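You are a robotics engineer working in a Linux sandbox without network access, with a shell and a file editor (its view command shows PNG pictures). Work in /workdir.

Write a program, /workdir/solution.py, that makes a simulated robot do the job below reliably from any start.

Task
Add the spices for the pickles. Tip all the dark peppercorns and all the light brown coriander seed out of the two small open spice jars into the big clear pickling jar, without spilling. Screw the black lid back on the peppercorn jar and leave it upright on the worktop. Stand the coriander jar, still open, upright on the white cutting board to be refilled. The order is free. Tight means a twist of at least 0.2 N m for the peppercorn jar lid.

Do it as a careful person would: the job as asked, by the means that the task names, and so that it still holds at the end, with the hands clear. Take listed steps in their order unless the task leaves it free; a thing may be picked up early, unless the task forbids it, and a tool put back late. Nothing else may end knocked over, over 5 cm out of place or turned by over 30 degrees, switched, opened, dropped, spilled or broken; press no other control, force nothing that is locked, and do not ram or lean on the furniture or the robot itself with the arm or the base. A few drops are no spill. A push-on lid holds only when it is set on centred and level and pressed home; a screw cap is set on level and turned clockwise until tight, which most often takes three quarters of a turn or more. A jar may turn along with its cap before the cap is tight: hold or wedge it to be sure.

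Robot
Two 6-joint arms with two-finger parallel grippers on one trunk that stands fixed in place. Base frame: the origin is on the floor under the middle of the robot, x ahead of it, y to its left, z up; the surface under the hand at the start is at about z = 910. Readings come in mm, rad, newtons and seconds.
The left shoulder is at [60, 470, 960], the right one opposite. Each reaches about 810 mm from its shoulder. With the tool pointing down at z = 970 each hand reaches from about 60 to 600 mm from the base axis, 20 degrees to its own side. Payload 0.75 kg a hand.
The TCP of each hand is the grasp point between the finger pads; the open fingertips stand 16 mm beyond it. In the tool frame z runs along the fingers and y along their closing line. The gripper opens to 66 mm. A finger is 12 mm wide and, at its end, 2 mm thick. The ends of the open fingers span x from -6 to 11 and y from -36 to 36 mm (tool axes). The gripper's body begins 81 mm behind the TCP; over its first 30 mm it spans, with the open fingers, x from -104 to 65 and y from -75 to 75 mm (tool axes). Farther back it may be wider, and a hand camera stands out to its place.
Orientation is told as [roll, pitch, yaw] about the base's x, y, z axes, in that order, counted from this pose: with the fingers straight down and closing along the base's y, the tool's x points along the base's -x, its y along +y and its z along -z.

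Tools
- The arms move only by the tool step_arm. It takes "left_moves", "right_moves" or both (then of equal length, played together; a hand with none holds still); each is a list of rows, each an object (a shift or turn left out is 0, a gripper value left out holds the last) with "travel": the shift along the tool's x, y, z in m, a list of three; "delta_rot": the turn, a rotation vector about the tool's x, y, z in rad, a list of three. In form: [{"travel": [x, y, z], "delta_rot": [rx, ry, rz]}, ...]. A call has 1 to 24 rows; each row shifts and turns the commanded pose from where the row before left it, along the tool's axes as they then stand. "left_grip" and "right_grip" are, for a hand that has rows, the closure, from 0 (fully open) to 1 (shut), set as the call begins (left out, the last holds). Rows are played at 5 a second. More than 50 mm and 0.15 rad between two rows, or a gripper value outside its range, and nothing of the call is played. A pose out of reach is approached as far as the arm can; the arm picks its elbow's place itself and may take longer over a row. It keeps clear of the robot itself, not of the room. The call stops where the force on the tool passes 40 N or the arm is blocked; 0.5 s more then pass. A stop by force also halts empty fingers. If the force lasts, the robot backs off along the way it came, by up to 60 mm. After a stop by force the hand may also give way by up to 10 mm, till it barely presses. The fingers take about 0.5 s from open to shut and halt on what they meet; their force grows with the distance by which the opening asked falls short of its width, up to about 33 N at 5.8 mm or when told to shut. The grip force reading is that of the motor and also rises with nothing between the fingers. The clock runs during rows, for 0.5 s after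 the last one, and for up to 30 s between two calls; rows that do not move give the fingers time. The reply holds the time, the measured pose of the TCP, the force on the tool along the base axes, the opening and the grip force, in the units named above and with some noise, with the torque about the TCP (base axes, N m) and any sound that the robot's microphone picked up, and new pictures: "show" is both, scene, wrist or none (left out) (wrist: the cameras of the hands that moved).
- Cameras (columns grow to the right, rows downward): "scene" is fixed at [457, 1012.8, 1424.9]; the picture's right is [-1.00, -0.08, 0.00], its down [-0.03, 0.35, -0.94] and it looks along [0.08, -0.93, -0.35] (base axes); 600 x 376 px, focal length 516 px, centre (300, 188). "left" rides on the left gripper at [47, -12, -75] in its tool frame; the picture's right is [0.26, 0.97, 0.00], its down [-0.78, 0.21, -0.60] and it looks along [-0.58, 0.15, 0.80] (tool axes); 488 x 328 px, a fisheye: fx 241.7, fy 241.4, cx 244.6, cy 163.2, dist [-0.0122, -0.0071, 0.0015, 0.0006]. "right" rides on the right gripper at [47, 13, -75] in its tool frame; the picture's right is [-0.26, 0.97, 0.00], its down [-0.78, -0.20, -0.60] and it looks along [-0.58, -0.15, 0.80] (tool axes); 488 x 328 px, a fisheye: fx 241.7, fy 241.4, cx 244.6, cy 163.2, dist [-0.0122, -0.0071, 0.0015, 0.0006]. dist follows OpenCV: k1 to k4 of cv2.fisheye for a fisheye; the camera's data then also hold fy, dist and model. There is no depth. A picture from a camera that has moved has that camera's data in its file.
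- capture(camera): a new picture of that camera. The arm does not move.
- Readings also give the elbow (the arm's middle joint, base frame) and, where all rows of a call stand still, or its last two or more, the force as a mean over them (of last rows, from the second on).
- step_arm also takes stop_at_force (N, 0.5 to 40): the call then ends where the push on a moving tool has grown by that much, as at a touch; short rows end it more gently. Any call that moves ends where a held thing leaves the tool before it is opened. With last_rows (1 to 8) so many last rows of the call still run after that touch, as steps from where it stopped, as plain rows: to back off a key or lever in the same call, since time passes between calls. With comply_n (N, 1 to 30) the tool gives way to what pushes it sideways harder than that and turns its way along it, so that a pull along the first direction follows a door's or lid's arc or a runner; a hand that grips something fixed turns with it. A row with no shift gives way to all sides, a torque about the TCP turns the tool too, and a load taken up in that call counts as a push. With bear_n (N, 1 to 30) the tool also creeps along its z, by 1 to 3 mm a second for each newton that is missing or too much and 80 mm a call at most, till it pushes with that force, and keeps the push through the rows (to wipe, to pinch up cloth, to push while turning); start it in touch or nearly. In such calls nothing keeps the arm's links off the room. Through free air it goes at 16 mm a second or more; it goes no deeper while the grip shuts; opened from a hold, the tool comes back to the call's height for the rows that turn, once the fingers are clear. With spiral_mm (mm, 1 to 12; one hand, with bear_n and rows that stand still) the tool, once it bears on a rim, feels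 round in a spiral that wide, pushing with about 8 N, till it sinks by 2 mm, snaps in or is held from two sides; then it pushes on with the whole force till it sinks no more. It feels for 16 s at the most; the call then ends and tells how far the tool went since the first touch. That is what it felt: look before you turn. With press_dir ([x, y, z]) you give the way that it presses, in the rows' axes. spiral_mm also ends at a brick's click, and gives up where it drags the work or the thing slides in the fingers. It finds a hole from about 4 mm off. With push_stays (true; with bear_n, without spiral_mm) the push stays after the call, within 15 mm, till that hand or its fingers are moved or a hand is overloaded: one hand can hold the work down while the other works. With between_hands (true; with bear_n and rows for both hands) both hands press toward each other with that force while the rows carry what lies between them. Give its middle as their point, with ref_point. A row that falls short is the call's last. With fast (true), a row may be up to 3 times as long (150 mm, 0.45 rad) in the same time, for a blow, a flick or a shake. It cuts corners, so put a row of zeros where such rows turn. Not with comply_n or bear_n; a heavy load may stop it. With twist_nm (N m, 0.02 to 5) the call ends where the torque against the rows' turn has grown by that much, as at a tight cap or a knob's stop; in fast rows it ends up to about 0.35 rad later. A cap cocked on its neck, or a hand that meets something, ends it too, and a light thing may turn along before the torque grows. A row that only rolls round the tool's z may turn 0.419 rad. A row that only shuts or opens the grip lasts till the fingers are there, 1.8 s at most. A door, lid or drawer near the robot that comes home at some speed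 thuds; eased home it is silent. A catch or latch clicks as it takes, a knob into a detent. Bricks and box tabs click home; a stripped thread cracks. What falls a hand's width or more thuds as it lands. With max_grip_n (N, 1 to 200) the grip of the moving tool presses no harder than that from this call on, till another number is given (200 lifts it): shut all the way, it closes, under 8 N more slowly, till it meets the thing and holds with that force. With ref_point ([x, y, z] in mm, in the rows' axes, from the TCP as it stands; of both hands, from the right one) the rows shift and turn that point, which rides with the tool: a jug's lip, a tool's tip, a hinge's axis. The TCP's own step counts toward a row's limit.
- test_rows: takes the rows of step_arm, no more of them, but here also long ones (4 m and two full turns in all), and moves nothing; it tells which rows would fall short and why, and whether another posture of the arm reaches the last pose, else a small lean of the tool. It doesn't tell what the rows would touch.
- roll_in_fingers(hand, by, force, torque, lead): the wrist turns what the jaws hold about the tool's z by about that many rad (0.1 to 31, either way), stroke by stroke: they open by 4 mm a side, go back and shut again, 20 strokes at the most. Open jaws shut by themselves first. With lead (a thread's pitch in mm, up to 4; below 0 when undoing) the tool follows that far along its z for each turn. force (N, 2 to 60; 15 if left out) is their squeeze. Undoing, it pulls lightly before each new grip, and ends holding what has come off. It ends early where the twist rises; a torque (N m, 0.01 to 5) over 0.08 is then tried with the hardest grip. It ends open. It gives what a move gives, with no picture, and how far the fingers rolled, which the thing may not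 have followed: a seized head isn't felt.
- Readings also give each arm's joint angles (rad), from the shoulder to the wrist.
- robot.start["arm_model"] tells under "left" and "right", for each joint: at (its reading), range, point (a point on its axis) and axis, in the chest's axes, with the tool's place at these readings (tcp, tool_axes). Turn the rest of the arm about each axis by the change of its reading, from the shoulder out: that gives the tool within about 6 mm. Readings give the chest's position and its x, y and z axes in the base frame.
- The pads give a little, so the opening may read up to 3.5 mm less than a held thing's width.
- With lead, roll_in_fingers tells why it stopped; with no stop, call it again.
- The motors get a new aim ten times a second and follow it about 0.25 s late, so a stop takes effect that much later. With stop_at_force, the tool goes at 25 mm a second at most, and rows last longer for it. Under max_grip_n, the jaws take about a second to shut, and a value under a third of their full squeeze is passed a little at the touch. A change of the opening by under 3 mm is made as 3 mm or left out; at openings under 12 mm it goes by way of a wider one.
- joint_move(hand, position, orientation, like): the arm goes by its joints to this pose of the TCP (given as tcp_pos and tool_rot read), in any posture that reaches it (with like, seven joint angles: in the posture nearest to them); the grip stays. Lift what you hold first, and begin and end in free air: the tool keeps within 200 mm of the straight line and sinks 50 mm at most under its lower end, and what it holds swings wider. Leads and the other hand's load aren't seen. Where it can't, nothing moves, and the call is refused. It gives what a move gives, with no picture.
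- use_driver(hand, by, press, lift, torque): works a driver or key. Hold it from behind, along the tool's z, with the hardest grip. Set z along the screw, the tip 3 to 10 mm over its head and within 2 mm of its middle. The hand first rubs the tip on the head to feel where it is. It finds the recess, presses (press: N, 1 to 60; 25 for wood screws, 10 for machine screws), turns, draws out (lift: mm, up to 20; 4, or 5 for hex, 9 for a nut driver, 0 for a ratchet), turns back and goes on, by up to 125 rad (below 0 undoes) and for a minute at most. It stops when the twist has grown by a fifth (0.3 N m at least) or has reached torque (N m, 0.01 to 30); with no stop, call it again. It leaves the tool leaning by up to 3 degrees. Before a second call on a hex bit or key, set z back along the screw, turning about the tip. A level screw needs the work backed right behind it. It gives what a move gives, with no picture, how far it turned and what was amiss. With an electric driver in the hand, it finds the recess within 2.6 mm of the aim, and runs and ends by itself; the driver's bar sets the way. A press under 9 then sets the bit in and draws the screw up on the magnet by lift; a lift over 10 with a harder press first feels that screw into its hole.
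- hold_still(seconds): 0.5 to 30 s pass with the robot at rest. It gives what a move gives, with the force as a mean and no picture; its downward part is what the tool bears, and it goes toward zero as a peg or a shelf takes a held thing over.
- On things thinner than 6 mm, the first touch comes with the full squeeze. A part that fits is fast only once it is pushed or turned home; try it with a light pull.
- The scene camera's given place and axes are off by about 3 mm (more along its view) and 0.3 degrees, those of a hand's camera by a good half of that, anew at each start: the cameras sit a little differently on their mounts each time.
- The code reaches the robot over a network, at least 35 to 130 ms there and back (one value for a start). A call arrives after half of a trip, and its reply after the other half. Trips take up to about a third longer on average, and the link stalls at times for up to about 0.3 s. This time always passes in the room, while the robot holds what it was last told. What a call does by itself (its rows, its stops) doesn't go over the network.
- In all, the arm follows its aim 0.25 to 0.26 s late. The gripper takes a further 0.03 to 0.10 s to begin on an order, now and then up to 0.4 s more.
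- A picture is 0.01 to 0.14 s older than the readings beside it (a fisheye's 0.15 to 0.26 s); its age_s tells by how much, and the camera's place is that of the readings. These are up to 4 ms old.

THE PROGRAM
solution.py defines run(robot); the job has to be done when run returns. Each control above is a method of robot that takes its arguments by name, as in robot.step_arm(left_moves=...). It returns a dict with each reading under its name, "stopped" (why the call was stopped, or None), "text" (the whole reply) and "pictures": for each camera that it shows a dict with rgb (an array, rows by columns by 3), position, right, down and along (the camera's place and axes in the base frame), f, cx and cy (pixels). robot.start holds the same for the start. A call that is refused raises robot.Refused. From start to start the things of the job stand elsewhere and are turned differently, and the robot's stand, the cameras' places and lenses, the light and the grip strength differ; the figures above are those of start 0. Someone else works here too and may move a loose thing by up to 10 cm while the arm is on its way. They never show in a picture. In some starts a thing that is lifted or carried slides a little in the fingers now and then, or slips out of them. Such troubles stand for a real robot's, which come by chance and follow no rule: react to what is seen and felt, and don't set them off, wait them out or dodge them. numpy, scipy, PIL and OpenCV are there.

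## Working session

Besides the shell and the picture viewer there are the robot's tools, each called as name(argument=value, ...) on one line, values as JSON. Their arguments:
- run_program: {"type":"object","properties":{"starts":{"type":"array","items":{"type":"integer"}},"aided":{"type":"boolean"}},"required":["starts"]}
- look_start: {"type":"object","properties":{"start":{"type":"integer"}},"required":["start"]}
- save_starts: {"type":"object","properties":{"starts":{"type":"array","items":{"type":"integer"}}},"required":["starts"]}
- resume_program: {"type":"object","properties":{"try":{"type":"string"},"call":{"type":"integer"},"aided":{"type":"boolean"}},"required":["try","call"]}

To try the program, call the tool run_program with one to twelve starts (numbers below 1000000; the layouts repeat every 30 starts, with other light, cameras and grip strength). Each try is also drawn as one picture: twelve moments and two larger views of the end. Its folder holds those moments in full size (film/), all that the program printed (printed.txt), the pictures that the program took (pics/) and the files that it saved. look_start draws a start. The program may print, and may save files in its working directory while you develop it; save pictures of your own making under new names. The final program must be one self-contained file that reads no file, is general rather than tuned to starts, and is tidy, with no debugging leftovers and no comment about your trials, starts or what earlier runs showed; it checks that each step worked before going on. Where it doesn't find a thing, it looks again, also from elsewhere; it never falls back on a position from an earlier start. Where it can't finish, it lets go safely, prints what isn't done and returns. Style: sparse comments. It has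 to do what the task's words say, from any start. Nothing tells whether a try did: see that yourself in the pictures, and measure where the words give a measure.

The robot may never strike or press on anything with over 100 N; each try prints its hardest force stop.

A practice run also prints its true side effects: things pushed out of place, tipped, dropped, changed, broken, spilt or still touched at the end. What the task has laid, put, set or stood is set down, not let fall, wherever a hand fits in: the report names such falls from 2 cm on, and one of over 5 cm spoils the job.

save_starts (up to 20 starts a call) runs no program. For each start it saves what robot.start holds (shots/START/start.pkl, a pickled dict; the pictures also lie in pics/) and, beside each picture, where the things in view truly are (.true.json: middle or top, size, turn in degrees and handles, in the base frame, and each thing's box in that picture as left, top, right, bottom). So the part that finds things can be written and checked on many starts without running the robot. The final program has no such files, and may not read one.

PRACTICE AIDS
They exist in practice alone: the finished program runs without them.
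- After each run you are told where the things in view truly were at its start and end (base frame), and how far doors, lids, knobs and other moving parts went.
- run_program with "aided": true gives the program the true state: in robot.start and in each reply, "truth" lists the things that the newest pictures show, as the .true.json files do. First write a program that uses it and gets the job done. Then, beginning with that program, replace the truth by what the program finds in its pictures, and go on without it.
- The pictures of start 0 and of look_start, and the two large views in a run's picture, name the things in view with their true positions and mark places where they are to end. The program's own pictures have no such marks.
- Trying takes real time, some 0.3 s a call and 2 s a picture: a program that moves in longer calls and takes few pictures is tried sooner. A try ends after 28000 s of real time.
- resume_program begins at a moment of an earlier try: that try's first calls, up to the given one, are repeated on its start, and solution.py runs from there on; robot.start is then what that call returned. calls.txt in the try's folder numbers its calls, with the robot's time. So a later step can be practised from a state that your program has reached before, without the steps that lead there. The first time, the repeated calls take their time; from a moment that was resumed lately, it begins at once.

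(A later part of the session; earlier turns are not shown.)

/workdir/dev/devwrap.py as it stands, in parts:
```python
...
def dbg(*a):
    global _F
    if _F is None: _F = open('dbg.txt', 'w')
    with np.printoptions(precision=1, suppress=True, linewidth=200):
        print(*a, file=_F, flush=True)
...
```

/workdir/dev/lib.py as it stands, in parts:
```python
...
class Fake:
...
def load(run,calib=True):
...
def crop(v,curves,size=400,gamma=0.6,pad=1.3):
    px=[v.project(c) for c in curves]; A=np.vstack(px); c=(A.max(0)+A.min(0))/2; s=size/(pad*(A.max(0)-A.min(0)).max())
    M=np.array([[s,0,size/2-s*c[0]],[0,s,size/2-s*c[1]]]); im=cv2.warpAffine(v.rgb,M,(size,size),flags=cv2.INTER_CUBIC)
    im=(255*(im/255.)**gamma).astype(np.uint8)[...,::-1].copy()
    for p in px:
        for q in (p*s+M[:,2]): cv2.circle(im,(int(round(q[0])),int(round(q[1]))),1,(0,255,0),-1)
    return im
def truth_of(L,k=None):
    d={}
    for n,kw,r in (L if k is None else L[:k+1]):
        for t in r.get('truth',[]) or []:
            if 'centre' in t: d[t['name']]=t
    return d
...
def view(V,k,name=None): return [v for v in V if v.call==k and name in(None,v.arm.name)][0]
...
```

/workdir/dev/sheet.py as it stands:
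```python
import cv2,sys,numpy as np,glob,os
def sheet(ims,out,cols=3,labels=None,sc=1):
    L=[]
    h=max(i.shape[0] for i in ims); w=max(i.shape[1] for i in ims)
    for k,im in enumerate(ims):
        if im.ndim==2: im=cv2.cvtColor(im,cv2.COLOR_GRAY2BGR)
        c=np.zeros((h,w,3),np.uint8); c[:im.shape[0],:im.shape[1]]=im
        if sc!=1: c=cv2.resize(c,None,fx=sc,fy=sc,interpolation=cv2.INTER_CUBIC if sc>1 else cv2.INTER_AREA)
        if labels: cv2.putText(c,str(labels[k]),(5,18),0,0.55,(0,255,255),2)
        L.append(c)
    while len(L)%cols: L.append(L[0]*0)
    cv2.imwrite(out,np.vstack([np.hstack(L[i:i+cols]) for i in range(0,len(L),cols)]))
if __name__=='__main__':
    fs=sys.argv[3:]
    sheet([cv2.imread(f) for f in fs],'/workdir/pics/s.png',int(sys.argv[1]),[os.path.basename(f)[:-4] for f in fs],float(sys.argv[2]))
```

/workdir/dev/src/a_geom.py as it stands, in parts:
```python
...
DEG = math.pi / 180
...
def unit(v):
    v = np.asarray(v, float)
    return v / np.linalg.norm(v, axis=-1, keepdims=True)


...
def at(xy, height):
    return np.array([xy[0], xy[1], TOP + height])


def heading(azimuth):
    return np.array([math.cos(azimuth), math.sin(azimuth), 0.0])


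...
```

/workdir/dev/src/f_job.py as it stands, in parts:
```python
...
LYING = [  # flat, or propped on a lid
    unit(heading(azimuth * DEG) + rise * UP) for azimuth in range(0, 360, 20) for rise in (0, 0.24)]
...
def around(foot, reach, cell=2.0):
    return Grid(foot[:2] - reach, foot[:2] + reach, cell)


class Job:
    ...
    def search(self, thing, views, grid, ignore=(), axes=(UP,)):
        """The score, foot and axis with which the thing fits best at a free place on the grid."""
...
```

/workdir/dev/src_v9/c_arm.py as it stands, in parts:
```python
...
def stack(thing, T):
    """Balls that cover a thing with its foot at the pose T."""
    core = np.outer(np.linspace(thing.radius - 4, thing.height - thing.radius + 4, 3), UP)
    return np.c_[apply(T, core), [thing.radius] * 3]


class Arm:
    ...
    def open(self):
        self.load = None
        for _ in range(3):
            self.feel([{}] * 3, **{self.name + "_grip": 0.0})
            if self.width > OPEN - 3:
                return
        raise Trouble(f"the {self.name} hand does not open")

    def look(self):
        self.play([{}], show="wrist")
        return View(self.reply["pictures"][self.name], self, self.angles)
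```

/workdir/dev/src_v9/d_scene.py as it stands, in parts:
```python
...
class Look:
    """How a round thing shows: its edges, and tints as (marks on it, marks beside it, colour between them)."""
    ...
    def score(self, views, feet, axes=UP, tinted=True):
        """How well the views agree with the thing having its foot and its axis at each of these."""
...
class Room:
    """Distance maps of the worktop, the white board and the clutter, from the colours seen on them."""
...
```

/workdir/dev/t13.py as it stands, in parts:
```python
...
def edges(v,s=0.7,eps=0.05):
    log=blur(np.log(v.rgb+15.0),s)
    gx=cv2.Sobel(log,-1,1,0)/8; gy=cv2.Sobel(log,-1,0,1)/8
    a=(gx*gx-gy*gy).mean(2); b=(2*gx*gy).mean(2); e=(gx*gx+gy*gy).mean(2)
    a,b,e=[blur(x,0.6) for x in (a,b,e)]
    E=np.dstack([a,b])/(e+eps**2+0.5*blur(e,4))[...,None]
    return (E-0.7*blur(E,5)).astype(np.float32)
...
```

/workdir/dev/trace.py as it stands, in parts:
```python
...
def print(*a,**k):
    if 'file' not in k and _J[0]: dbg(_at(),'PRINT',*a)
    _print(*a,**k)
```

run_program(starts=[293,199,330,332,334,335,338,342,345,348], aided=true)

```text
start 293: the program ran to its end; ended at 720 s after 382 calls; force stops 0; side effects: none; picture: runs/038_start293/film.png
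truly, at the start (base frame, mm): peppercorn jar middle [377.0, 297.0, 956.0], turned 136.0 degrees; pickling jar middle [500.0, 172.0, 1005.0], turned 78.0 degrees; coriander jar middle [517.0, 58.0, 956.0], turned -84.0 degrees; cutting board top [699.0, -260.0, 920.0], turned -90.0 degrees; peppercorn jar lid middle [380.0, 220.0, 917.0], turned -90.0 degrees; jar lid middle [650.0, 440.0, 916.0], turned -90.0 degrees; top drawer middle [509.0, 528.0, 784.0], slid to 0.0 (shut 0.0, open 475.0); pickling cucumber middle [610.0, -237.0, 934.0], turned -132.0 degrees
truly, at the end (base frame, mm): peppercorn jar middle [334.0, 228.0, 956.0], turned 102.0 degrees; pickling jar middle [500.0, 172.0, 1005.0], turned 78.0 degrees; coriander jar middle [631.0, -367.0, 966.0], turned -101.0 degrees; cutting board top [699.0, -260.0, 920.0], turned -90.0 degrees; peppercorn jar lid middle [334.0, 228.0, 999.0], turned -51.0 degrees; jar lid middle [650.0, 440.0, 916.0], turned -90.0 degrees; pickling cucumber middle [610.0, -237.0, 934.0], turned -132.0 degrees
truly, parts that move: top drawer slides from 0 (shut) to 475 (open) mm: 0 at the start, 0 to 0 on the way, 0 at the end; kitchen scale tare button slides from 0 (shut) to 2 (open) mm: -0 at the start, -0 to -0 on the way, -0 at the end; second drawer slides from 0 (shut) to 475 (open) mm: 0 at the start, 0 to 0 on the way, 0 at the end
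Trouble: stopped in row 12 (left hand): the held thing left the tool; the commanded pose is now the measured one
The lid holds a twist of 0.35 N m.
All done.

start 199: the program ran to its end; ended at 1235 s after 436 calls; force stops 0; side effects: pepper jar tipped; spilled 11 ml or g; something was spilt; picture: runs/038_start199/film.png
truly, at the start (base frame, mm): peppercorn jar middle [432.0, 358.0, 956.0], turned -71.0 degrees; pickling jar middle [466.0, 102.0, 1005.0], turned -163.0 degrees; coriander jar middle [372.0, -87.0, 956.0], turned 1.0 degrees; peppercorn jar lid middle [380.0, 220.0, 917.0], turned -90.0 degrees; jar lid middle [650.0, 440.0, 916.0], turned -90.0 degrees; top drawer middle [509.0, 528.0, 784.0], slid to 0.0 (shut 0.0, open 475.0); pickling cucumber middle [610.0, -237.0, 934.0], turned -132.0 degrees
truly, at the end (base frame, mm): peppercorn jar middle [491.0, 345.0, 958.0], turned 70.0 degrees; pickling jar middle [466.0, 102.0, 1005.0], turned -162.0 degrees; coriander jar middle [647.0, -362.0, 966.0], turned -45.0 degrees; cutting board top [699.0, -260.0, 920.0], turned -90.0 degrees; peppercorn jar lid middle [380.0, 220.0, 917.0], turned -90.0 degrees; jar lid middle [650.0, 440.0, 916.0], turned -90.0 degrees; kitchen scale tare button middle [624.0, 665.0, 929.0], slid to -0.0 (shut 0.0, open 2.0); pickling cucumber middle [610.0, -237.0, 934.0], turned -132.0 degrees
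truly, parts that move: top drawer slides from 0 (shut) to 475 (open) mm: 0 at the start, 0 to 0 on the way, 0 at the end; kitchen scale tare button slides from 0 (shut) to 2 (open) mm: -0 at the start, -0 to -0 on the way, -0 at the end; second drawer slides from 0 (shut) to 475 (open) mm: 0 at the start, 0 to 0 on the way, 0 at the end; wall cupboard light button slides from 0 (shut) to 2 (open) mm: -0 at the start, -0 to -0 on the way, -0 at the end; cancel button slides from 0 (shut) to 2 (open) mm: -0 at the start, -0 to -0 on the way, -0 at the end; browning dial turns from 0 (shut) to 250 (open) degrees: 0 at the start, 0 to 0 on the way, 0 at the end
Trouble: TEST laid
Trouble: the peppercorn jar has fallen over
Trouble: the peppercorn jar has fallen over
Trouble: the peppercorn jar has been moved
Trouble: the peppercorn jar is not seen where it was
Trouble: the peppercorn jar is not found
Trouble: the peppercorn jar is not found
Trouble: the peppercorn jar is not seen where it was
Trouble: the peppercorn jar is not found
Trouble: the peppercorn jar could not be gripped
Not done: keep all seed in the peppercorn jar, which fell over; tip the peppercorns in; screw the lid on the peppercorn jar.

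start 330: the program ran to its end; ended at 739 s after 384 calls; force stops 0; side effects: none; picture: runs/038_start330/film.png
truly, at the start (base frame, mm): peppercorn jar middle [492.0, 271.0, 956.0], turned 98.0 degrees; pickling jar middle [494.0, 95.0, 1005.0], turned -160.0 degrees; coriander jar middle [398.0, -175.0, 956.0], turned -99.0 degrees; cutting board top [699.0, -310.0, 920.0], turned -90.0 degrees; peppercorn jar lid middle [380.0, 170.0, 917.0], turned -90.0 degrees; top drawer middle [509.0, 478.0, 784.0], slid to 0.0 (shut 0.0, open 475.0); jar lid middle [650.0, 390.0, 916.0], turned -90.0 degrees
truly, at the end (base frame, mm): peppercorn jar middle [336.0, 204.0, 956.0], turned 68.0 degrees; pickling jar middle [494.0, 95.0, 1005.0], turned -160.0 degrees; coriander jar middle [632.0, -421.0, 966.0], turned -127.0 degrees; cutting board top [699.0, -310.0, 920.0], turned -90.0 degrees; peppercorn jar lid middle [336.0, 204.0, 999.0], turned 98.0 degrees; jar lid middle [650.0, 390.0, 916.0], turned -90.0 degrees
truly, parts that move: top drawer slides from 0 (shut) to 475 (open) mm: 0 at the start, 0 to 0 on the way, 0 at the end; kitchen scale tare button slides from 0 (shut) to 2 (open) mm: -0 at the start, -0 to -0 on the way, -0 at the end; wall cupboard light button slides from 0 (shut) to 2 (open) mm: -0 at the start, -0 to -0 on the way, -0 at the end; browning dial turns from 0 (shut) to 250 (open) degrees: 0 at the start, 0 to 0 on the way, 0 at the end; second drawer slides from 0 (shut) to 475 (open) mm: 0 at the start, 0 to 0 on the way, 0 at the end
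Trouble: TEST laid
Trouble: the peppercorn jar has fallen over
The lid holds a twist of 0.52 N m.
All done.

start 332: the program ran to its end; ended at 685 s after 355 calls; force stops 0; side effects: none; picture: runs/038_start332/film.png
truly, at the start (base frame, mm): peppercorn jar middle [428.0, 315.0, 956.0], turned 157.0 degrees; pickling jar middle [504.0, 76.0, 1005.0], turned 25.0 degrees; coriander jar middle [366.0, -132.0, 956.0], turned -22.0 degrees; cutting board top [699.0, -310.0, 920.0], turned -90.0 degrees; peppercorn jar lid middle [380.0, 170.0, 917.0], turned -90.0 degrees; pickling cucumber middle [610.0, -287.0, 934.0], turned -132.0 degrees; top drawer middle [509.0, 478.0, 784.0], slid to 0.0 (shut 0.0, open 475.0); jar lid middle [650.0, 390.0, 916.0], turned -90.0 degrees
truly, at the end (base frame, mm): peppercorn jar middle [327.0, 244.0, 956.0], turned 40.0 degrees; pickling jar middle [504.0, 76.0, 1005.0], turned 25.0 degrees; coriander jar middle [640.0, -417.0, 966.0], turned -68.0 degrees; cutting board top [699.0, -310.0, 920.0], turned -90.0 degrees; peppercorn jar lid middle [327.0, 244.0, 999.0], turned 3.0 degrees; pickling cucumber middle [610.0, -287.0, 934.0], turned -132.0 degrees; jar lid middle [650.0, 390.0, 916.0], turned -90.0 degrees
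truly, parts that move: top drawer slides from 0 (shut) to 475 (open) mm: 0 at the start, 0 to 0 on the way, 0 at the end; kitchen scale tare button slides from 0 (shut) to 2 (open) mm: -0 at the start, -0 to -0 on the way, -0 at the end; browning dial turns from 0 (shut) to 250 (open) degrees: 0 at the start, 0 to 0 on the way, 0 at the end; cancel button slides from 0 (shut) to 2 (open) mm: -0 at the start, -0 to -0 on the way, -0 at the end; second drawer slides from 0 (shut) to 475 (open) mm: 0 at the start, 0 to 0 on the way, 0 at the end
Trouble: TEST laid
Trouble: the peppercorn jar has fallen over
The lid holds a twist of 0.45 N m.
All done.

start 334: the program ran to its end; ended at 642 s after 330 calls; force stops 0; side effects: none; picture: runs/038_start334/film.png
truly, at the start (base frame, mm): peppercorn jar middle [490.0, 182.0, 956.0], turned 95.0 degrees; pickling jar middle [516.0, 13.0, 1005.0], turned -91.0 degrees; coriander jar middle [437.0, -204.0, 956.0], turned -53.0 degrees; cutting board top [749.0, -310.0, 920.0], turned -90.0 degrees; peppercorn jar lid middle [430.0, 170.0, 917.0], turned -90.0 degrees
truly, at the end (base frame, mm): peppercorn jar middle [359.0, 117.0, 956.0], turned 76.0 degrees; pickling jar middle [516.0, 13.0, 1005.0], turned -91.0 degrees; coriander jar middle [705.0, -408.0, 966.0], turned -67.0 degrees; cutting board top [749.0, -310.0, 920.0], turned -90.0 degrees; peppercorn jar lid middle [359.0, 117.0, 999.0], turned 143.0 degrees
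truly, parts that move: browning dial turns from 0 (shut) to 250 (open) degrees: 0 at the start, 0 to 0 on the way, 0 at the end; cancel button slides from 0 (shut) to 2 (open) mm: -0 at the start, -0 to -0 on the way, -0 at the end; kitchen scale tare button slides from 0 (shut) to 2 (open) mm: -0 at the start, -0 to -0 on the way, -0 at the end; top drawer slides from 0 (shut) to 475 (open) mm: 0 at the start, 0 to 0 on the way, 0 at the end; second drawer slides from 0 (shut) to 475 (open) mm: 0 at the start, 0 to 0 on the way, 0 at the end
Trouble: TEST laid
Trouble: the peppercorn jar has fallen over
The lid holds a twist of 0.32 N m.
All done.

start 335: the program ran to its end; ended at 654 s after 319 calls; force stops 0; side effects: none; picture: runs/038_start335/film.png
truly, at the start (base frame, mm): peppercorn jar middle [500.0, 226.0, 956.0], turned 37.0 degrees; pickling jar middle [519.0, 62.0, 1005.0], turned 91.0 degrees; coriander jar middle [487.0, -173.0, 956.0], turned 34.0 degrees; peppercorn jar lid middle [430.0, 220.0, 917.0], turned -90.0 degrees
truly, at the end (base frame, mm): peppercorn jar middle [356.0, 181.0, 956.0], turned 28.0 degrees; pickling jar middle [519.0, 62.0, 1005.0], turned 91.0 degrees; coriander jar middle [693.0, -364.0, 966.0], turned 9.0 degrees; cutting board top [749.0, -260.0, 920.0], turned -90.0 degrees; peppercorn jar lid middle [356.0, 181.0, 999.0], turned -52.0 degrees
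truly, parts that move: browning dial turns from 0 (shut) to 250 (open) degrees: 0 at the start, 0 to 0 on the way, 0 at the end; kitchen scale tare button slides from 0 (shut) to 2 (open) mm: -0 at the start, -0 to -0 on the way, -0 at the end; top drawer slides from 0 (shut) to 475 (open) mm: 0 at the start, 0 to 0 on the way, 0 at the end; second drawer slides from 0 (shut) to 475 (open) mm: 0 at the start, 0 to 0 on the way, 0 at the end
Trouble: TEST laid
Trouble: the coriander jar has fallen over
The lid holds a twist of 0.36 N m.
Not done: keep all seed in the coriander jar, which fell over.

start 338: the program ran to its end; ended at 760 s after 368 calls; force stops 0; side effects: none; picture: runs/038_start338/film.png
truly, at the start (base frame, mm): peppercorn jar middle [435.0, 218.0, 956.0], turned -70.0 degrees; pickling jar middle [420.0, 54.0, 1005.0], turned -177.0 degrees; coriander jar middle [377.0, -95.0, 956.0], turned 158.0 degrees; peppercorn jar lid middle [330.0, 220.0, 917.0], turned -90.0 degrees; jar lid middle [600.0, 440.0, 916.0], turned -90.0 degrees; kitchen scale tare button middle [574.0, 665.0, 929.0], slid to -0.0 (shut 0.0, open 2.0); pickling cucumber middle [560.0, -237.0, 934.0], turned -132.0 degrees
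truly, at the end (base frame, mm): peppercorn jar middle [263.0, 265.0, 956.0], turned -43.0 degrees; pickling jar middle [420.0, 54.0, 1005.0], turned -177.0 degrees; coriander jar middle [594.0, -358.0, 966.0], turned 89.0 degrees; peppercorn jar lid middle [263.0, 265.0, 999.0], turned 136.0 degrees; jar lid middle [600.0, 440.0, 916.0], turned -90.0 degrees; pickling cucumber middle [560.0, -237.0, 934.0], turned -132.0 degrees; top drawer middle [459.0, 528.0, 784.0], slid to 0.0 (shut 0.0, open 475.0)
truly, parts that move: kitchen scale tare button slides from 0 (shut) to 2 (open) mm: -0 at the start, -0 to -0 on the way, -0 at the end; wall cupboard light button slides from 0 (shut) to 2 (open) mm: -0 at the start, -0 to -0 on the way, -0 at the end; top drawer slides from 0 (shut) to 475 (open) mm: 0 at the start, 0 to 0 on the way, 0 at the end
Trouble: TEST laid
Trouble: the coriander jar has fallen over
Trouble: stopped in row 4 (left hand): the held thing left the tool; the commanded pose is now the measured one
The lid holds a twist of 0.42 N m.
All done.

start 342: the program ran to its end; ended at 679 s after 334 calls; force stops 0; side effects: none; picture: runs/038_start342/film.png
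truly, at the start (base frame, mm): peppercorn jar middle [402.0, 313.0, 956.0], turned -46.0 degrees; pickling jar middle [489.0, 76.0, 1005.0], turned -14.0 degrees; coriander jar middle [437.0, -161.0, 956.0], turned -45.0 degrees; cutting board top [699.0, -310.0, 920.0], turned -90.0 degrees; peppercorn jar lid middle [380.0, 170.0, 917.0], turned -90.0 degrees; pickling cucumber middle [610.0, -287.0, 934.0], turned -132.0 degrees; top drawer middle [509.0, 478.0, 784.0], slid to 0.0 (shut 0.0, open 475.0); jar lid middle [650.0, 390.0, 916.0], turned -90.0 degrees
truly, at the end (base frame, mm): peppercorn jar middle [324.0, 249.0, 956.0], turned -142.0 degrees; pickling jar middle [489.0, 76.0, 1005.0], turned -14.0 degrees; coriander jar middle [640.0, -414.0, 966.0], turned -70.0 degrees; cutting board top [699.0, -310.0, 920.0], turned -90.0 degrees; peppercorn jar lid middle [324.0, 249.0, 999.0], turned -54.0 degrees; pickling cucumber middle [610.0, -287.0, 934.0], turned -132.0 degrees; jar lid middle [650.0, 390.0, 916.0], turned -90.0 degrees
truly, parts that move: top drawer slides from 0 (shut) to 475 (open) mm: 0 at the start, 0 to 0 on the way, 0 at the end; kitchen scale tare button slides from 0 (shut) to 2 (open) mm: -0 at the start, -0 to -0 on the way, -0 at the end; second drawer slides from 0 (shut) to 475 (open) mm: 0 at the start, 0 to 0 on the way, 0 at the end
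Trouble: TEST laid
Trouble: the peppercorn jar has fallen over
Trouble: the left hand has no room at the peppercorn jar
The lid holds a twist of 0.34 N m.
All done.

start 345: the program ran to its end; ended at 699 s after 352 calls; force stops 0; side effects: none; picture: runs/038_start345/film.png
truly, at the start (base frame, mm): peppercorn jar middle [391.0, 227.0, 956.0], turned 88.0 degrees; pickling jar middle [448.0, -10.0, 1005.0], turned -3.0 degrees; coriander jar middle [387.0, -139.0, 956.0], turned -51.0 degrees; cutting board top [649.0, -360.0, 920.0], turned -90.0 degrees; kitchen scale tare button middle [574.0, 565.0, 929.0], slid to -0.0 (shut 0.0, open 2.0); pickling cucumber middle [560.0, -337.0, 934.0], turned -132.0 degrees; pickling cucumber middle [536.0, -239.0, 935.0], turned -112.0 degrees; jar lid middle [600.0, 340.0, 916.0], turned -90.0 degrees; pickling cucumber middle [567.0, -255.0, 934.0], turned -113.0 degrees; peppercorn jar lid middle [330.0, 120.0, 917.0], turned -90.0 degrees; cutting board middle [649.0, -379.0, 915.0], turned -89.0 degrees; pickling cucumber middle [661.0, -361.0, 935.0], turned -174.0 degrees
truly, at the end (base frame, mm): peppercorn jar middle [344.0, 194.0, 956.0], turned 72.0 degrees; pickling jar middle [448.0, -10.0, 1005.0], turned -3.0 degrees; coriander jar middle [607.0, -459.0, 966.0], turned -83.0 degrees; cutting board top [649.0, -360.0, 920.0], turned -90.0 degrees; peppercorn jar lid middle [344.0, 194.0, 999.0], turned 111.0 degrees; pickling cucumber middle [560.0, -337.0, 934.0], turned -132.0 degrees; pickling cucumber middle [536.0, -239.0, 935.0], turned -112.0 degrees; pickling cucumber middle [567.0, -255.0, 934.0], turned -113.0 degrees; jar lid middle [600.0, 340.0, 916.0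], turned -90.0 degrees; cutting board middle [649.0, -379.0, 915.0], turned -89.0 degrees; pickling cucumber middle [661.0, -361.0, 935.0], turned -174.0 degrees; pickling cucumber middle [659.0, -313.0, 936.0], turned 173.0 degrees
truly, parts that move: kitchen scale tare button slides from 0 (shut) to 2 (open) mm: -0 at the start, -0 to -0 on the way, -0 at the end; top drawer slides from 0 (shut) to 475 (open) mm: 0 at the start, 0 to 0 on the way, 0 at the end; browning dial turns from 0 (shut) to 250 (open) degrees: 0 at the start, 0 to 0 on the way, 0 at the end; cancel button slides from 0 (shut) to 2 (open) mm: -0 at the start, -0 to -0 on the way, -0 at the end
Trouble: TEST laid
Trouble: the coriander jar has fallen over
The lid holds a twist of 0.33 N m.
Not done: keep all seed in the coriander jar, which fell over.

start 348: the program ran to its end; ended at 834 s after 409 calls; force stops 0; side effects: none; picture: runs/038_start348/film.png
truly, at the start (base frame, mm): peppercorn jar middle [532.0, 250.0, 956.0], turned 163.0 degrees; pickling jar middle [530.0, 38.0, 1005.0], turned -1.0 degrees; coriander jar middle [429.0, -213.0, 956.0], turned -76.0 degrees; cutting board top [749.0, -360.0, 920.0], turned -90.0 degrees; peppercorn jar lid middle [430.0, 120.0, 917.0], turned -90.0 degrees; pickling cucumber middle [660.0, -337.0, 934.0], turned -132.0 degrees
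truly, at the end (base frame, mm): peppercorn jar middle [373.0, 126.0, 956.0], turned 103.0 degrees; pickling jar middle [530.0, 38.0, 1005.0], turned -1.0 degrees; coriander jar middle [710.0, -463.0, 966.0], turned -107.0 degrees; cutting board top [749.0, -360.0, 920.0], turned -90.0 degrees; peppercorn jar lid middle [373.0, 126.0, 999.0], turned -93.0 degrees; pickling cucumber middle [660.0, -337.0, 934.0], turned -132.0 degrees
truly, parts that move: kitchen scale tare button slides from 0 (shut) to 2 (open) mm: -0 at the start, -0 to -0 on the way, -0 at the end; left pantry cupboard door turns from 0 (shut) to 108 (open) degrees: 0 at the start, 0 to 0 on the way, 0 at the end; browning dial turns from 0 (shut) to 250 (open) degrees: 0 at the start, 0 to 0 on the way, 0 at the end; cancel button slides from 0 (shut) to 2 (open) mm: -0 at the start, -0 to -0 on the way, -0 at the end; top drawer slides from 0 (shut) to 475 (open) mm: 0 at the start, 0 to 0 on the way, 0 at the end; second drawer slides from 0 (shut) to 475 (open) mm: 0 at the start, 0 to 0 on the way, 0 at the end
Trouble: TEST laid
Trouble: the coriander jar has fallen over
The lid holds a twist of 0.35 N m.
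All done.
```

```bash
cd /workdir; grep -A150 LAID runs/038_start199/dbg.txt | grep -v "release\|park" | cut -c1-190 | head -60; grep -h "LAID\|REACH" runs/038*/dbg.txt
```

```text
106 236s LAID peppercorn jar [440. 376. 910.] heading -34 full True
106 236s PRINT Trouble: TEST laid
108 238s > inspect left peppercorn jar
115 251s    search peppercorn jar 3 112 0.16 [491.6 281.  910. ]  err [  43.6 -103. ] tilt 90
115 251s    search peppercorn jar 3 112 0.36 [500.7 334.5 934. ] LYING err [ 17.  -19.6] tilt 90
115 251s PRINT Trouble: the peppercorn jar has fallen over
118 273s > stand_up peppercorn jar
118 273s > take left peppercorn jar 
118 273s > inspect left peppercorn jar
124 286s    search peppercorn jar 3 112 0.13 [382.6 350.5 910. ]  err [-65.4 -33.5] tilt 90
124 286s    search peppercorn jar 3 112 0.37 [499.6 334.5 934. ] LYING err [ 15.9 -19.6] tilt 90
127 308s    settled 2.5 0.7 0.3
128 308s    glance peppercorn jar [-7.3  3.5  0. ] err [  8.7 -16.1]
131 312s    settled 1.5 0.7 0.2
133 315s REACH dip 20
133 315s > put left [488. 344. 910.] [0. 0. 1.]
135 321s    refit peppercorn jar 0.11 foot [4.7 0.  1.7] 0.0 err [ -3.5  -5.7 -21.6] tilt 1/175 w 45.5
140 327s    settled 1.5 1.0 0.1
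144 332s    glance peppercorn jar REFUSED
144 332s > inspect left peppercorn jar
147 339s    search peppercorn jar 1 12 0.13 [495.  339.1 910. ]  err [ 4.  -4.9] tilt 175
149 343s    search peppercorn jar 1 12 0.11 [487.5 343.  910. ]  err [-3.5 -1. ] tilt 175
151 349s    search peppercorn jar 1 12 0.23 [479.6 331.6 910. ]  err [-11.4 -12.4] tilt 175
151 349s    search peppercorn jar 3 112 0.16 [379.7 287.2 910. ]  err [-111.3  -56.8] tilt 175
151 349s    search peppercorn jar 3 112 0.26 [426.3 290.9 934. ] LYING err [-90.7 -91.7] tilt 175
151 349s PRINT Trouble: the peppercorn jar has fallen over
154 370s > stand_up peppercorn jar
154 370s > take left peppercorn jar 
154 370s > inspect left peppercorn jar
160 383s    search peppercorn jar 3 112 0.18 [367.7 149.7 910. ]  err [-123.3 -195.3] tilt 175
160 383s    search peppercorn jar 3 112 0.27 [285.2 217.  934. ] LYING err [-172.4 -160.4] tilt 175
160 383s PRINT Trouble: the peppercorn jar has been moved
163 403s > stand_up peppercorn jar
163 403s > take left peppercorn jar 
163 403s > inspect left peppercorn jar
169 418s    search peppercorn jar 3 112 0.12 [383.9 277.6 910. ]  err [-107.1  -67.4] tilt 175
169 418s    search peppercorn jar 3 112 0.21 [367.1 237.8 934. ] LYING err [-114.2 -152.7] tilt 175
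169 418s PRINT Trouble: the peppercorn jar is not seen where it was
172 436s > survey
213 524s    search pickling jar 18 140 0.23 [460.7  97.9 910. ]  err [-5.3 -4.1] 
213 524s    search peppercorn jar 18 140 0.09 [472.4 345.5 910. ]  err [-18.6   0.5] tilt 175
213 524s    search peppercorn jar 18 140 0.15 [490.5 287.1 934. ] LYING err [  2.7 -11.5] tilt 175
213 524s PRINT Trouble: the peppercorn jar is not found
215 556s > survey
254 642s    search peppercorn jar 18 140 0.10 [539.7  54.9 910. ]  err [  48.7 -290.1] tilt 175
254 642s    search peppercorn jar 18 140 0.14 [ 595.3 -257.1  934. ] LYING err [  57.8 -602.1] tilt 175
254 642s PRINT Trouble: the peppercorn jar is not found
256 674s > survey
294 759s    search peppercorn jar 18 140 0.08 [484.4 344.  910. ]  err [-6.6 -1. ] tilt 175
294 759s    search peppercorn jar 18 140 0.15 [502.4 290.5 934. ] LYING err [ 6.6 -8.3] tilt 175
294 759s > stand_up peppercorn jar
294 759s > take left peppercorn jar 
294 759s > inspect left peppercorn jar
300 802s    search peppercorn jar 3 112 0.17 [451.2 313.4 910. ]  err [-39.8 -31.6] tilt 176
300 802s    search peppercorn jar 3 112 0.22 [500.8 383.2 934. ] LYING err [ 1.7 -7.6] tilt 176
300 802s PRINT Trouble: the peppercorn jar is not seen where it was
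303 825s > survey
345 914s    search peppercorn jar 18 140 0.09 [544.   58.5 910. ]  err [  53.  -286.5] tilt 176
345 914s    search peppercorn jar 18 140 0.14 [365.7 199.7 934. ] LYING err [ -99.3 -183.9] tilt 176
345 914s PRINT Trouble: the peppercorn jar is not found
106 236s LAID peppercorn jar [440. 376. 910.] heading -34 full True
133 315s REACH dip 20
128 292s LAID peppercorn jar [520. 296. 910.] heading 66 full False
153 364s REACH dip -18
132 298s LAID peppercorn jar [424. 312. 910.] heading -64 full False
161 384s REACH dip -18
129 295s LAID peppercorn jar [536. 200. 910.] heading 66 full False
158 378s REACH dip -18
59 157s LAID coriander jar [ 424. -184.  910.] heading 20 full True
84 241s REACH dip -18
82 211s LAID coriander jar [360. -88. 910.] heading -65 full False
107 289s REACH dip -18
125 282s LAID peppercorn jar [376. 264. 910.] heading -40 full False
159 393s REACH dip -18
57 151s LAID coriander jar [ 360. -152.  910.] heading 0 full True
85 236s REACH dip -18
83 209s LAID coriander jar [ 440. -232.  910.] heading -69 full False
110 293s REACH dip -18
```

View /workdir/runs/038_start199/film.png

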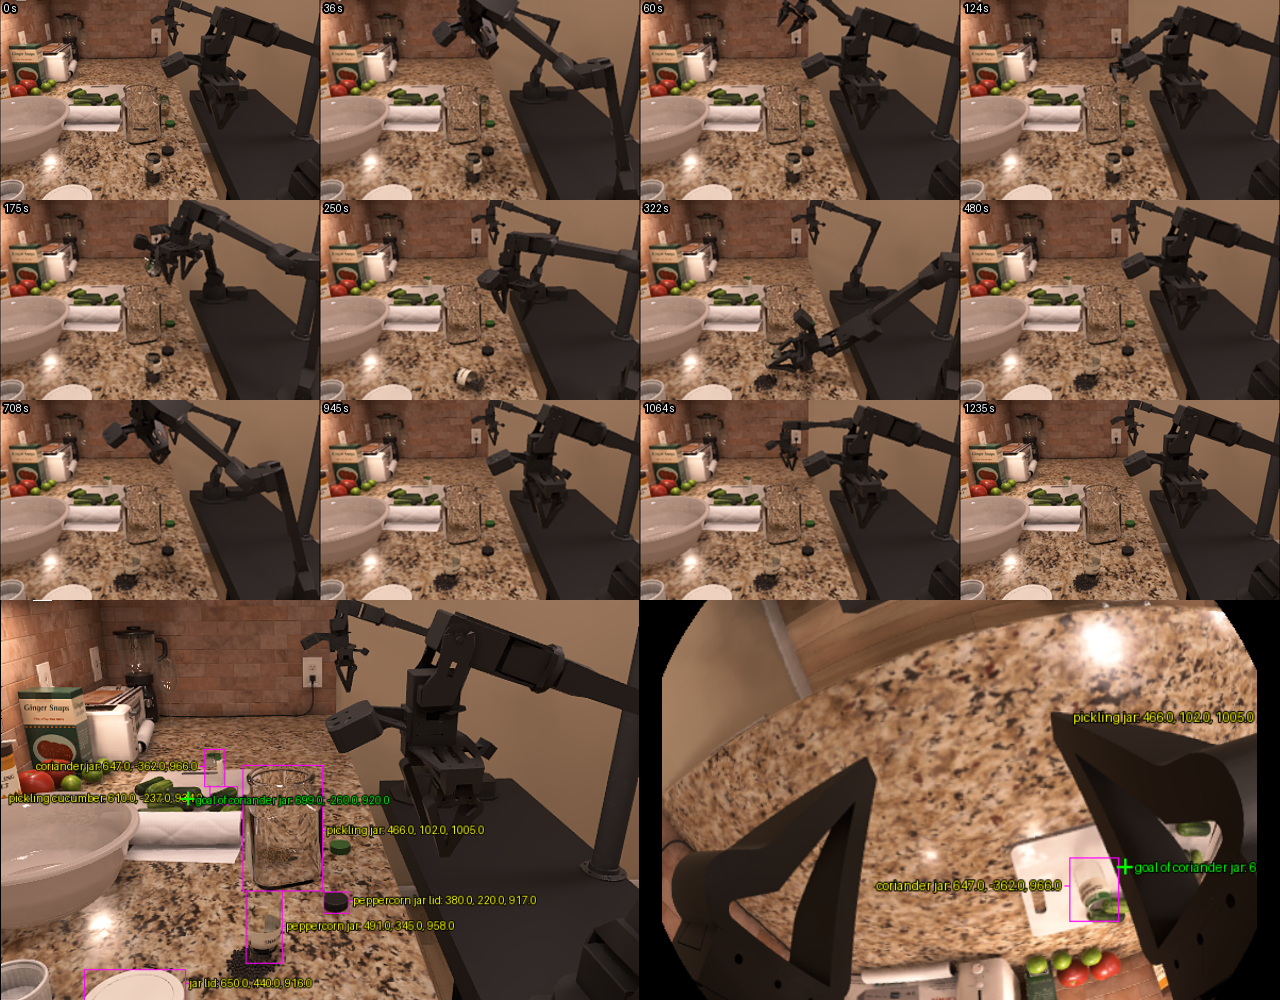

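```bash
cd /workdir/dev; export OMP_NUM_THREADS=1; cat > t104.py <<'E'
exec(open('lib.py').read())
L,arms,V=load('038_start199'); J=Job(Fake(L[0][2])); J.arms[:]=arms; J.plan.room=Room(V[:18],L[0][1]['specks'])
th=J.pepper; ims=[]
t=truth_of(L,124)['peppercorn jar']; print(t)
for k in (115,124):
    vs=[v for v in V if v.call<=k][-3:]
    for nm,ax in (('true',[a for a in LYING if a@heading(-34*DEG)>.5]),('rev',[a for a in LYING if a@heading(-34*DEG)<-.5])):
        s,f,a=J.search(th,vs,around(at(t['centre'],0),60,3.),axes=ax)
        lk=th.look(a)
        print(k,nm,'%.3f'%s,f,a,'edges %.3f'%lk.score(vs,f,a,tinted=False)[0],['%.3f'%(Look([lk.edges],x).score(vs,f,a)[0]-lk.score(vs,f,a,tinted=False)[0]) for x in lk.tints])
        if k==124:
            for v in vs+[view(V,128)]:
                side=unit(np.cross(a,v.T[:3,3]-f)); Fm=np.stack([np.cross(side,a),side,a])
                ims.append(crop(v,[f+lk.edges[:,:3]@Fm],360,pad=2.2))
cv2.imwrite('/workdir/pics/s.png',np.vstack([np.hstack(ims[:4]),np.hstack(ims[4:])]))
E
python t104.py
```

```text
{'name': 'peppercorn jar', 'centre': [448.0, 384.0, 934.0], 'size': [48.0, 48.0, 93.0], 'yaw': -124.0, 'tilt': 90, 'foot_top_z': [906.0, 962.0]}
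115 true 0.352 [403.95 393.24 934.  ] [ 0.94 -0.34  0.  ] edges 0.112 ['-0.004', '0.105', '0.130']
115 rev 0.365 [500.57 334.33 934.  ] [-0.77  0.64  0.  ] edges 0.110 ['0.098', '0.124', '0.030']
124 true 0.410 [403.75 407.38 934.  ] [ 0.83 -0.56  0.  ] edges 0.179 ['0.073', '0.040', '0.087']
124 rev 0.368 [499.47 334.33 934.  ] [-0.77  0.64  0.  ] edges 0.120 ['0.087', '0.120', '0.039']
```

View /workdir/pics/s.png

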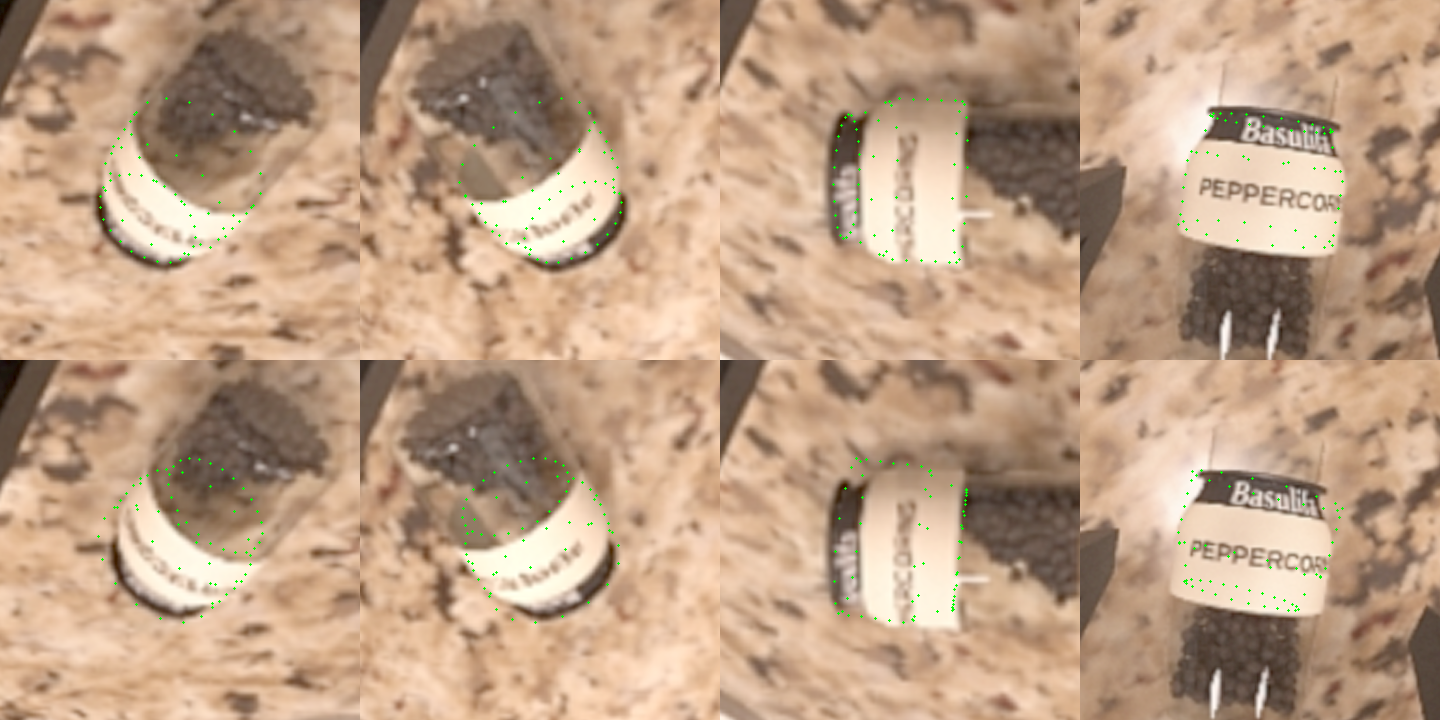

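```bash
cd /workdir/dev; export OMP_NUM_THREADS=1; cat > t105.py <<'E'
exec(open('lib.py').read())
import re
out=[]
for run in sys.argv[2:]:
  try: txt=open(f'/workdir/runs/{run}/dbg.txt').readlines()
  except: continue
  lines=[l for l in txt if re.search(r'search (\w+ jar) 3 .*LYING.*tilt (9|8|7|6)\d',l)]
  if not lines: continue
  L,arms,V=load(run)
  for l in lines[:2]:
    k=int(l.split()[0]); name=re.search(r'search (\w+ jar)',l)[1]
    if name=='capped jar': continue
    n=sum('seeds' in x and int(x.split()[0])<k for x in txt)
    full=n<1 if name[0]=='c' else n<2
    laid=[x for x in txt if 'LAID' in x and int(x.split()[0])<k and name in x]
    if laid and 'full' in laid[-1]: full='full True' in laid[-1]
    vs=[v for v in V if v.call<=k][-3:]; t=truth_of(L,k)[name]
    out.append(dict(run=run,k=k,name=name,full=full,centre=t['centre'],tilt=t['tilt'],views=[dict(pic=L[v.call][2]['pictures'][v.arm.name],window=v.arm.window,name=v.arm.name,T=v.T) for v in vs]))
    print(run,k,name,full,flush=True)
pickle.dump(out,open(sys.argv[1],'wb'))
E
R=$(grep -l "3 .*LYING.*tilt \(9\|8\|7\|6\)[0-9]" ../runs/0[23]*/dbg.txt | cut -d/ -f3); echo $R | wc -w; echo $R
A=$(echo $R | tr ' ' '\n' | awk 'NR%2'); B=$(echo $R | tr ' ' '\n' | awk 'NR%2==0')
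(timeout 560 python t105.py lyA.pkl $A > la.txt 2>&1 &  timeout 560 python t105.py lyB.pkl $B > lb.txt 2>&1; wait); tail -n 50 la.txt lb.txt
```

```text
50
024_start0 024_start12 024_start18 024_start26 024_start3 024_start7 025_start12 026_start18 030_start188 031_start163 031_start199 032_start210 032_start211 032_start212 032_start214 032_start216 032_start218 032_start220 032_start224 032_start227 032_start229 032_start237 032_start238 033_start254 033_start263 036_start270 036_start271 036_start273 036_start274 036_start275 036_start277 036_start278 036_start282 036_start293 036_start295 036_start298 037_start273 037_start277 037_start333 037_start337 037_start339 038_start199 038_start330 038_start332 038_start334 038_start335 038_start338 038_start342 038_start345 038_start348
==> la.txt <==
024_start0 122 coriander jar False
024_start0 128 peppercorn jar True
024_start18 109 coriander jar True
024_start18 115 peppercorn jar False
024_start3 104 coriander jar False
024_start3 110 peppercorn jar True
025_start12 149 peppercorn jar True
025_start12 159 peppercorn jar True
030_start188 189 peppercorn jar False
030_start188 200 peppercorn jar False
031_start199 68 coriander jar True
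031_start199 77 coriander jar True
032_start211 134 peppercorn jar False
032_start211 143 peppercorn jar False
032_start214 93 coriander jar False
032_start214 102 coriander jar False

==> lb.txt <==
024_start12 111 coriander jar False
024_start12 118 peppercorn jar True
024_start26 105 coriander jar True
024_start26 111 peppercorn jar False
024_start7 117 coriander jar False
024_start7 123 peppercorn jar True
026_start18 120 peppercorn jar True
026_start18 129 peppercorn jar True
031_start163 112 peppercorn jar True
031_start163 121 peppercorn jar True
032_start210 68 coriander jar True
032_start210 77 coriander jar True
032_start212 66 coriander jar True
032_start212 75 coriander jar True
032_start216 66 coriander jar True
032_start216 75 coriander jar True
032_start220 136 coriander jar False
032_start220 146 coriander jar False
032_start227 118 coriander jar False
032_start227 127 coriander jar False
032_start237 70 coriander jar True
032_start237 79 coriander jar True
033_start254 164 coriander jar False
033_start254 173 coriander jar False
036_start270 157 peppercorn jar False
036_start270 166 peppercorn jar False
036_start273 133 peppercorn jar False
036_start273 142 peppercorn jar False
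036_start275 137 peppercorn jar False
036_start275 146 peppercorn jar False
036_start278 141 peppercorn jar False
036_start278 233 peppercorn jar False
036_start293 95 coriander jar True
036_start293 104 coriander jar True
036_start298 163 peppercorn jar False
036_start298 172 peppercorn jar False
037_start277 145 peppercorn jar False
037_start277 154 peppercorn jar False
037_start337 139 peppercorn jar False
037_start337 189 peppercorn jar False
038_start199 115 peppercorn jar True
038_start199 124 peppercorn jar True
038_start332 140 peppercorn jar False
038_start332 149 peppercorn jar False
038_start335 67 coriander jar True
038_start335 76 coriander jar Truebash: 17286 Killed                     timeout 560 python t105.py lyB.pkl $B > lb.txt 2>&1
```

```bash
cd /workdir/dev; export OMP_NUM_THREADS=1; ls -la lyA.pkl lyB.pkl; mkdir -p ly; grep -l "3 .*LYING.*tilt \(9\|8\|7\|6\)[0-9]" ../runs/0[23]*/dbg.txt | cut -d/ -f3 | timeout 570 xargs -P2 -I{} sh -c '[ -f ly/{}.pkl ] || python t105.py ly/{}.pkl {} >/dev/null 2>&1'; ls ly | wc -l
```

```text
50
ls: cannot access 'lyA.pkl': No such file or directory
ls: cannot access 'lyB.pkl': No such file or directory
```

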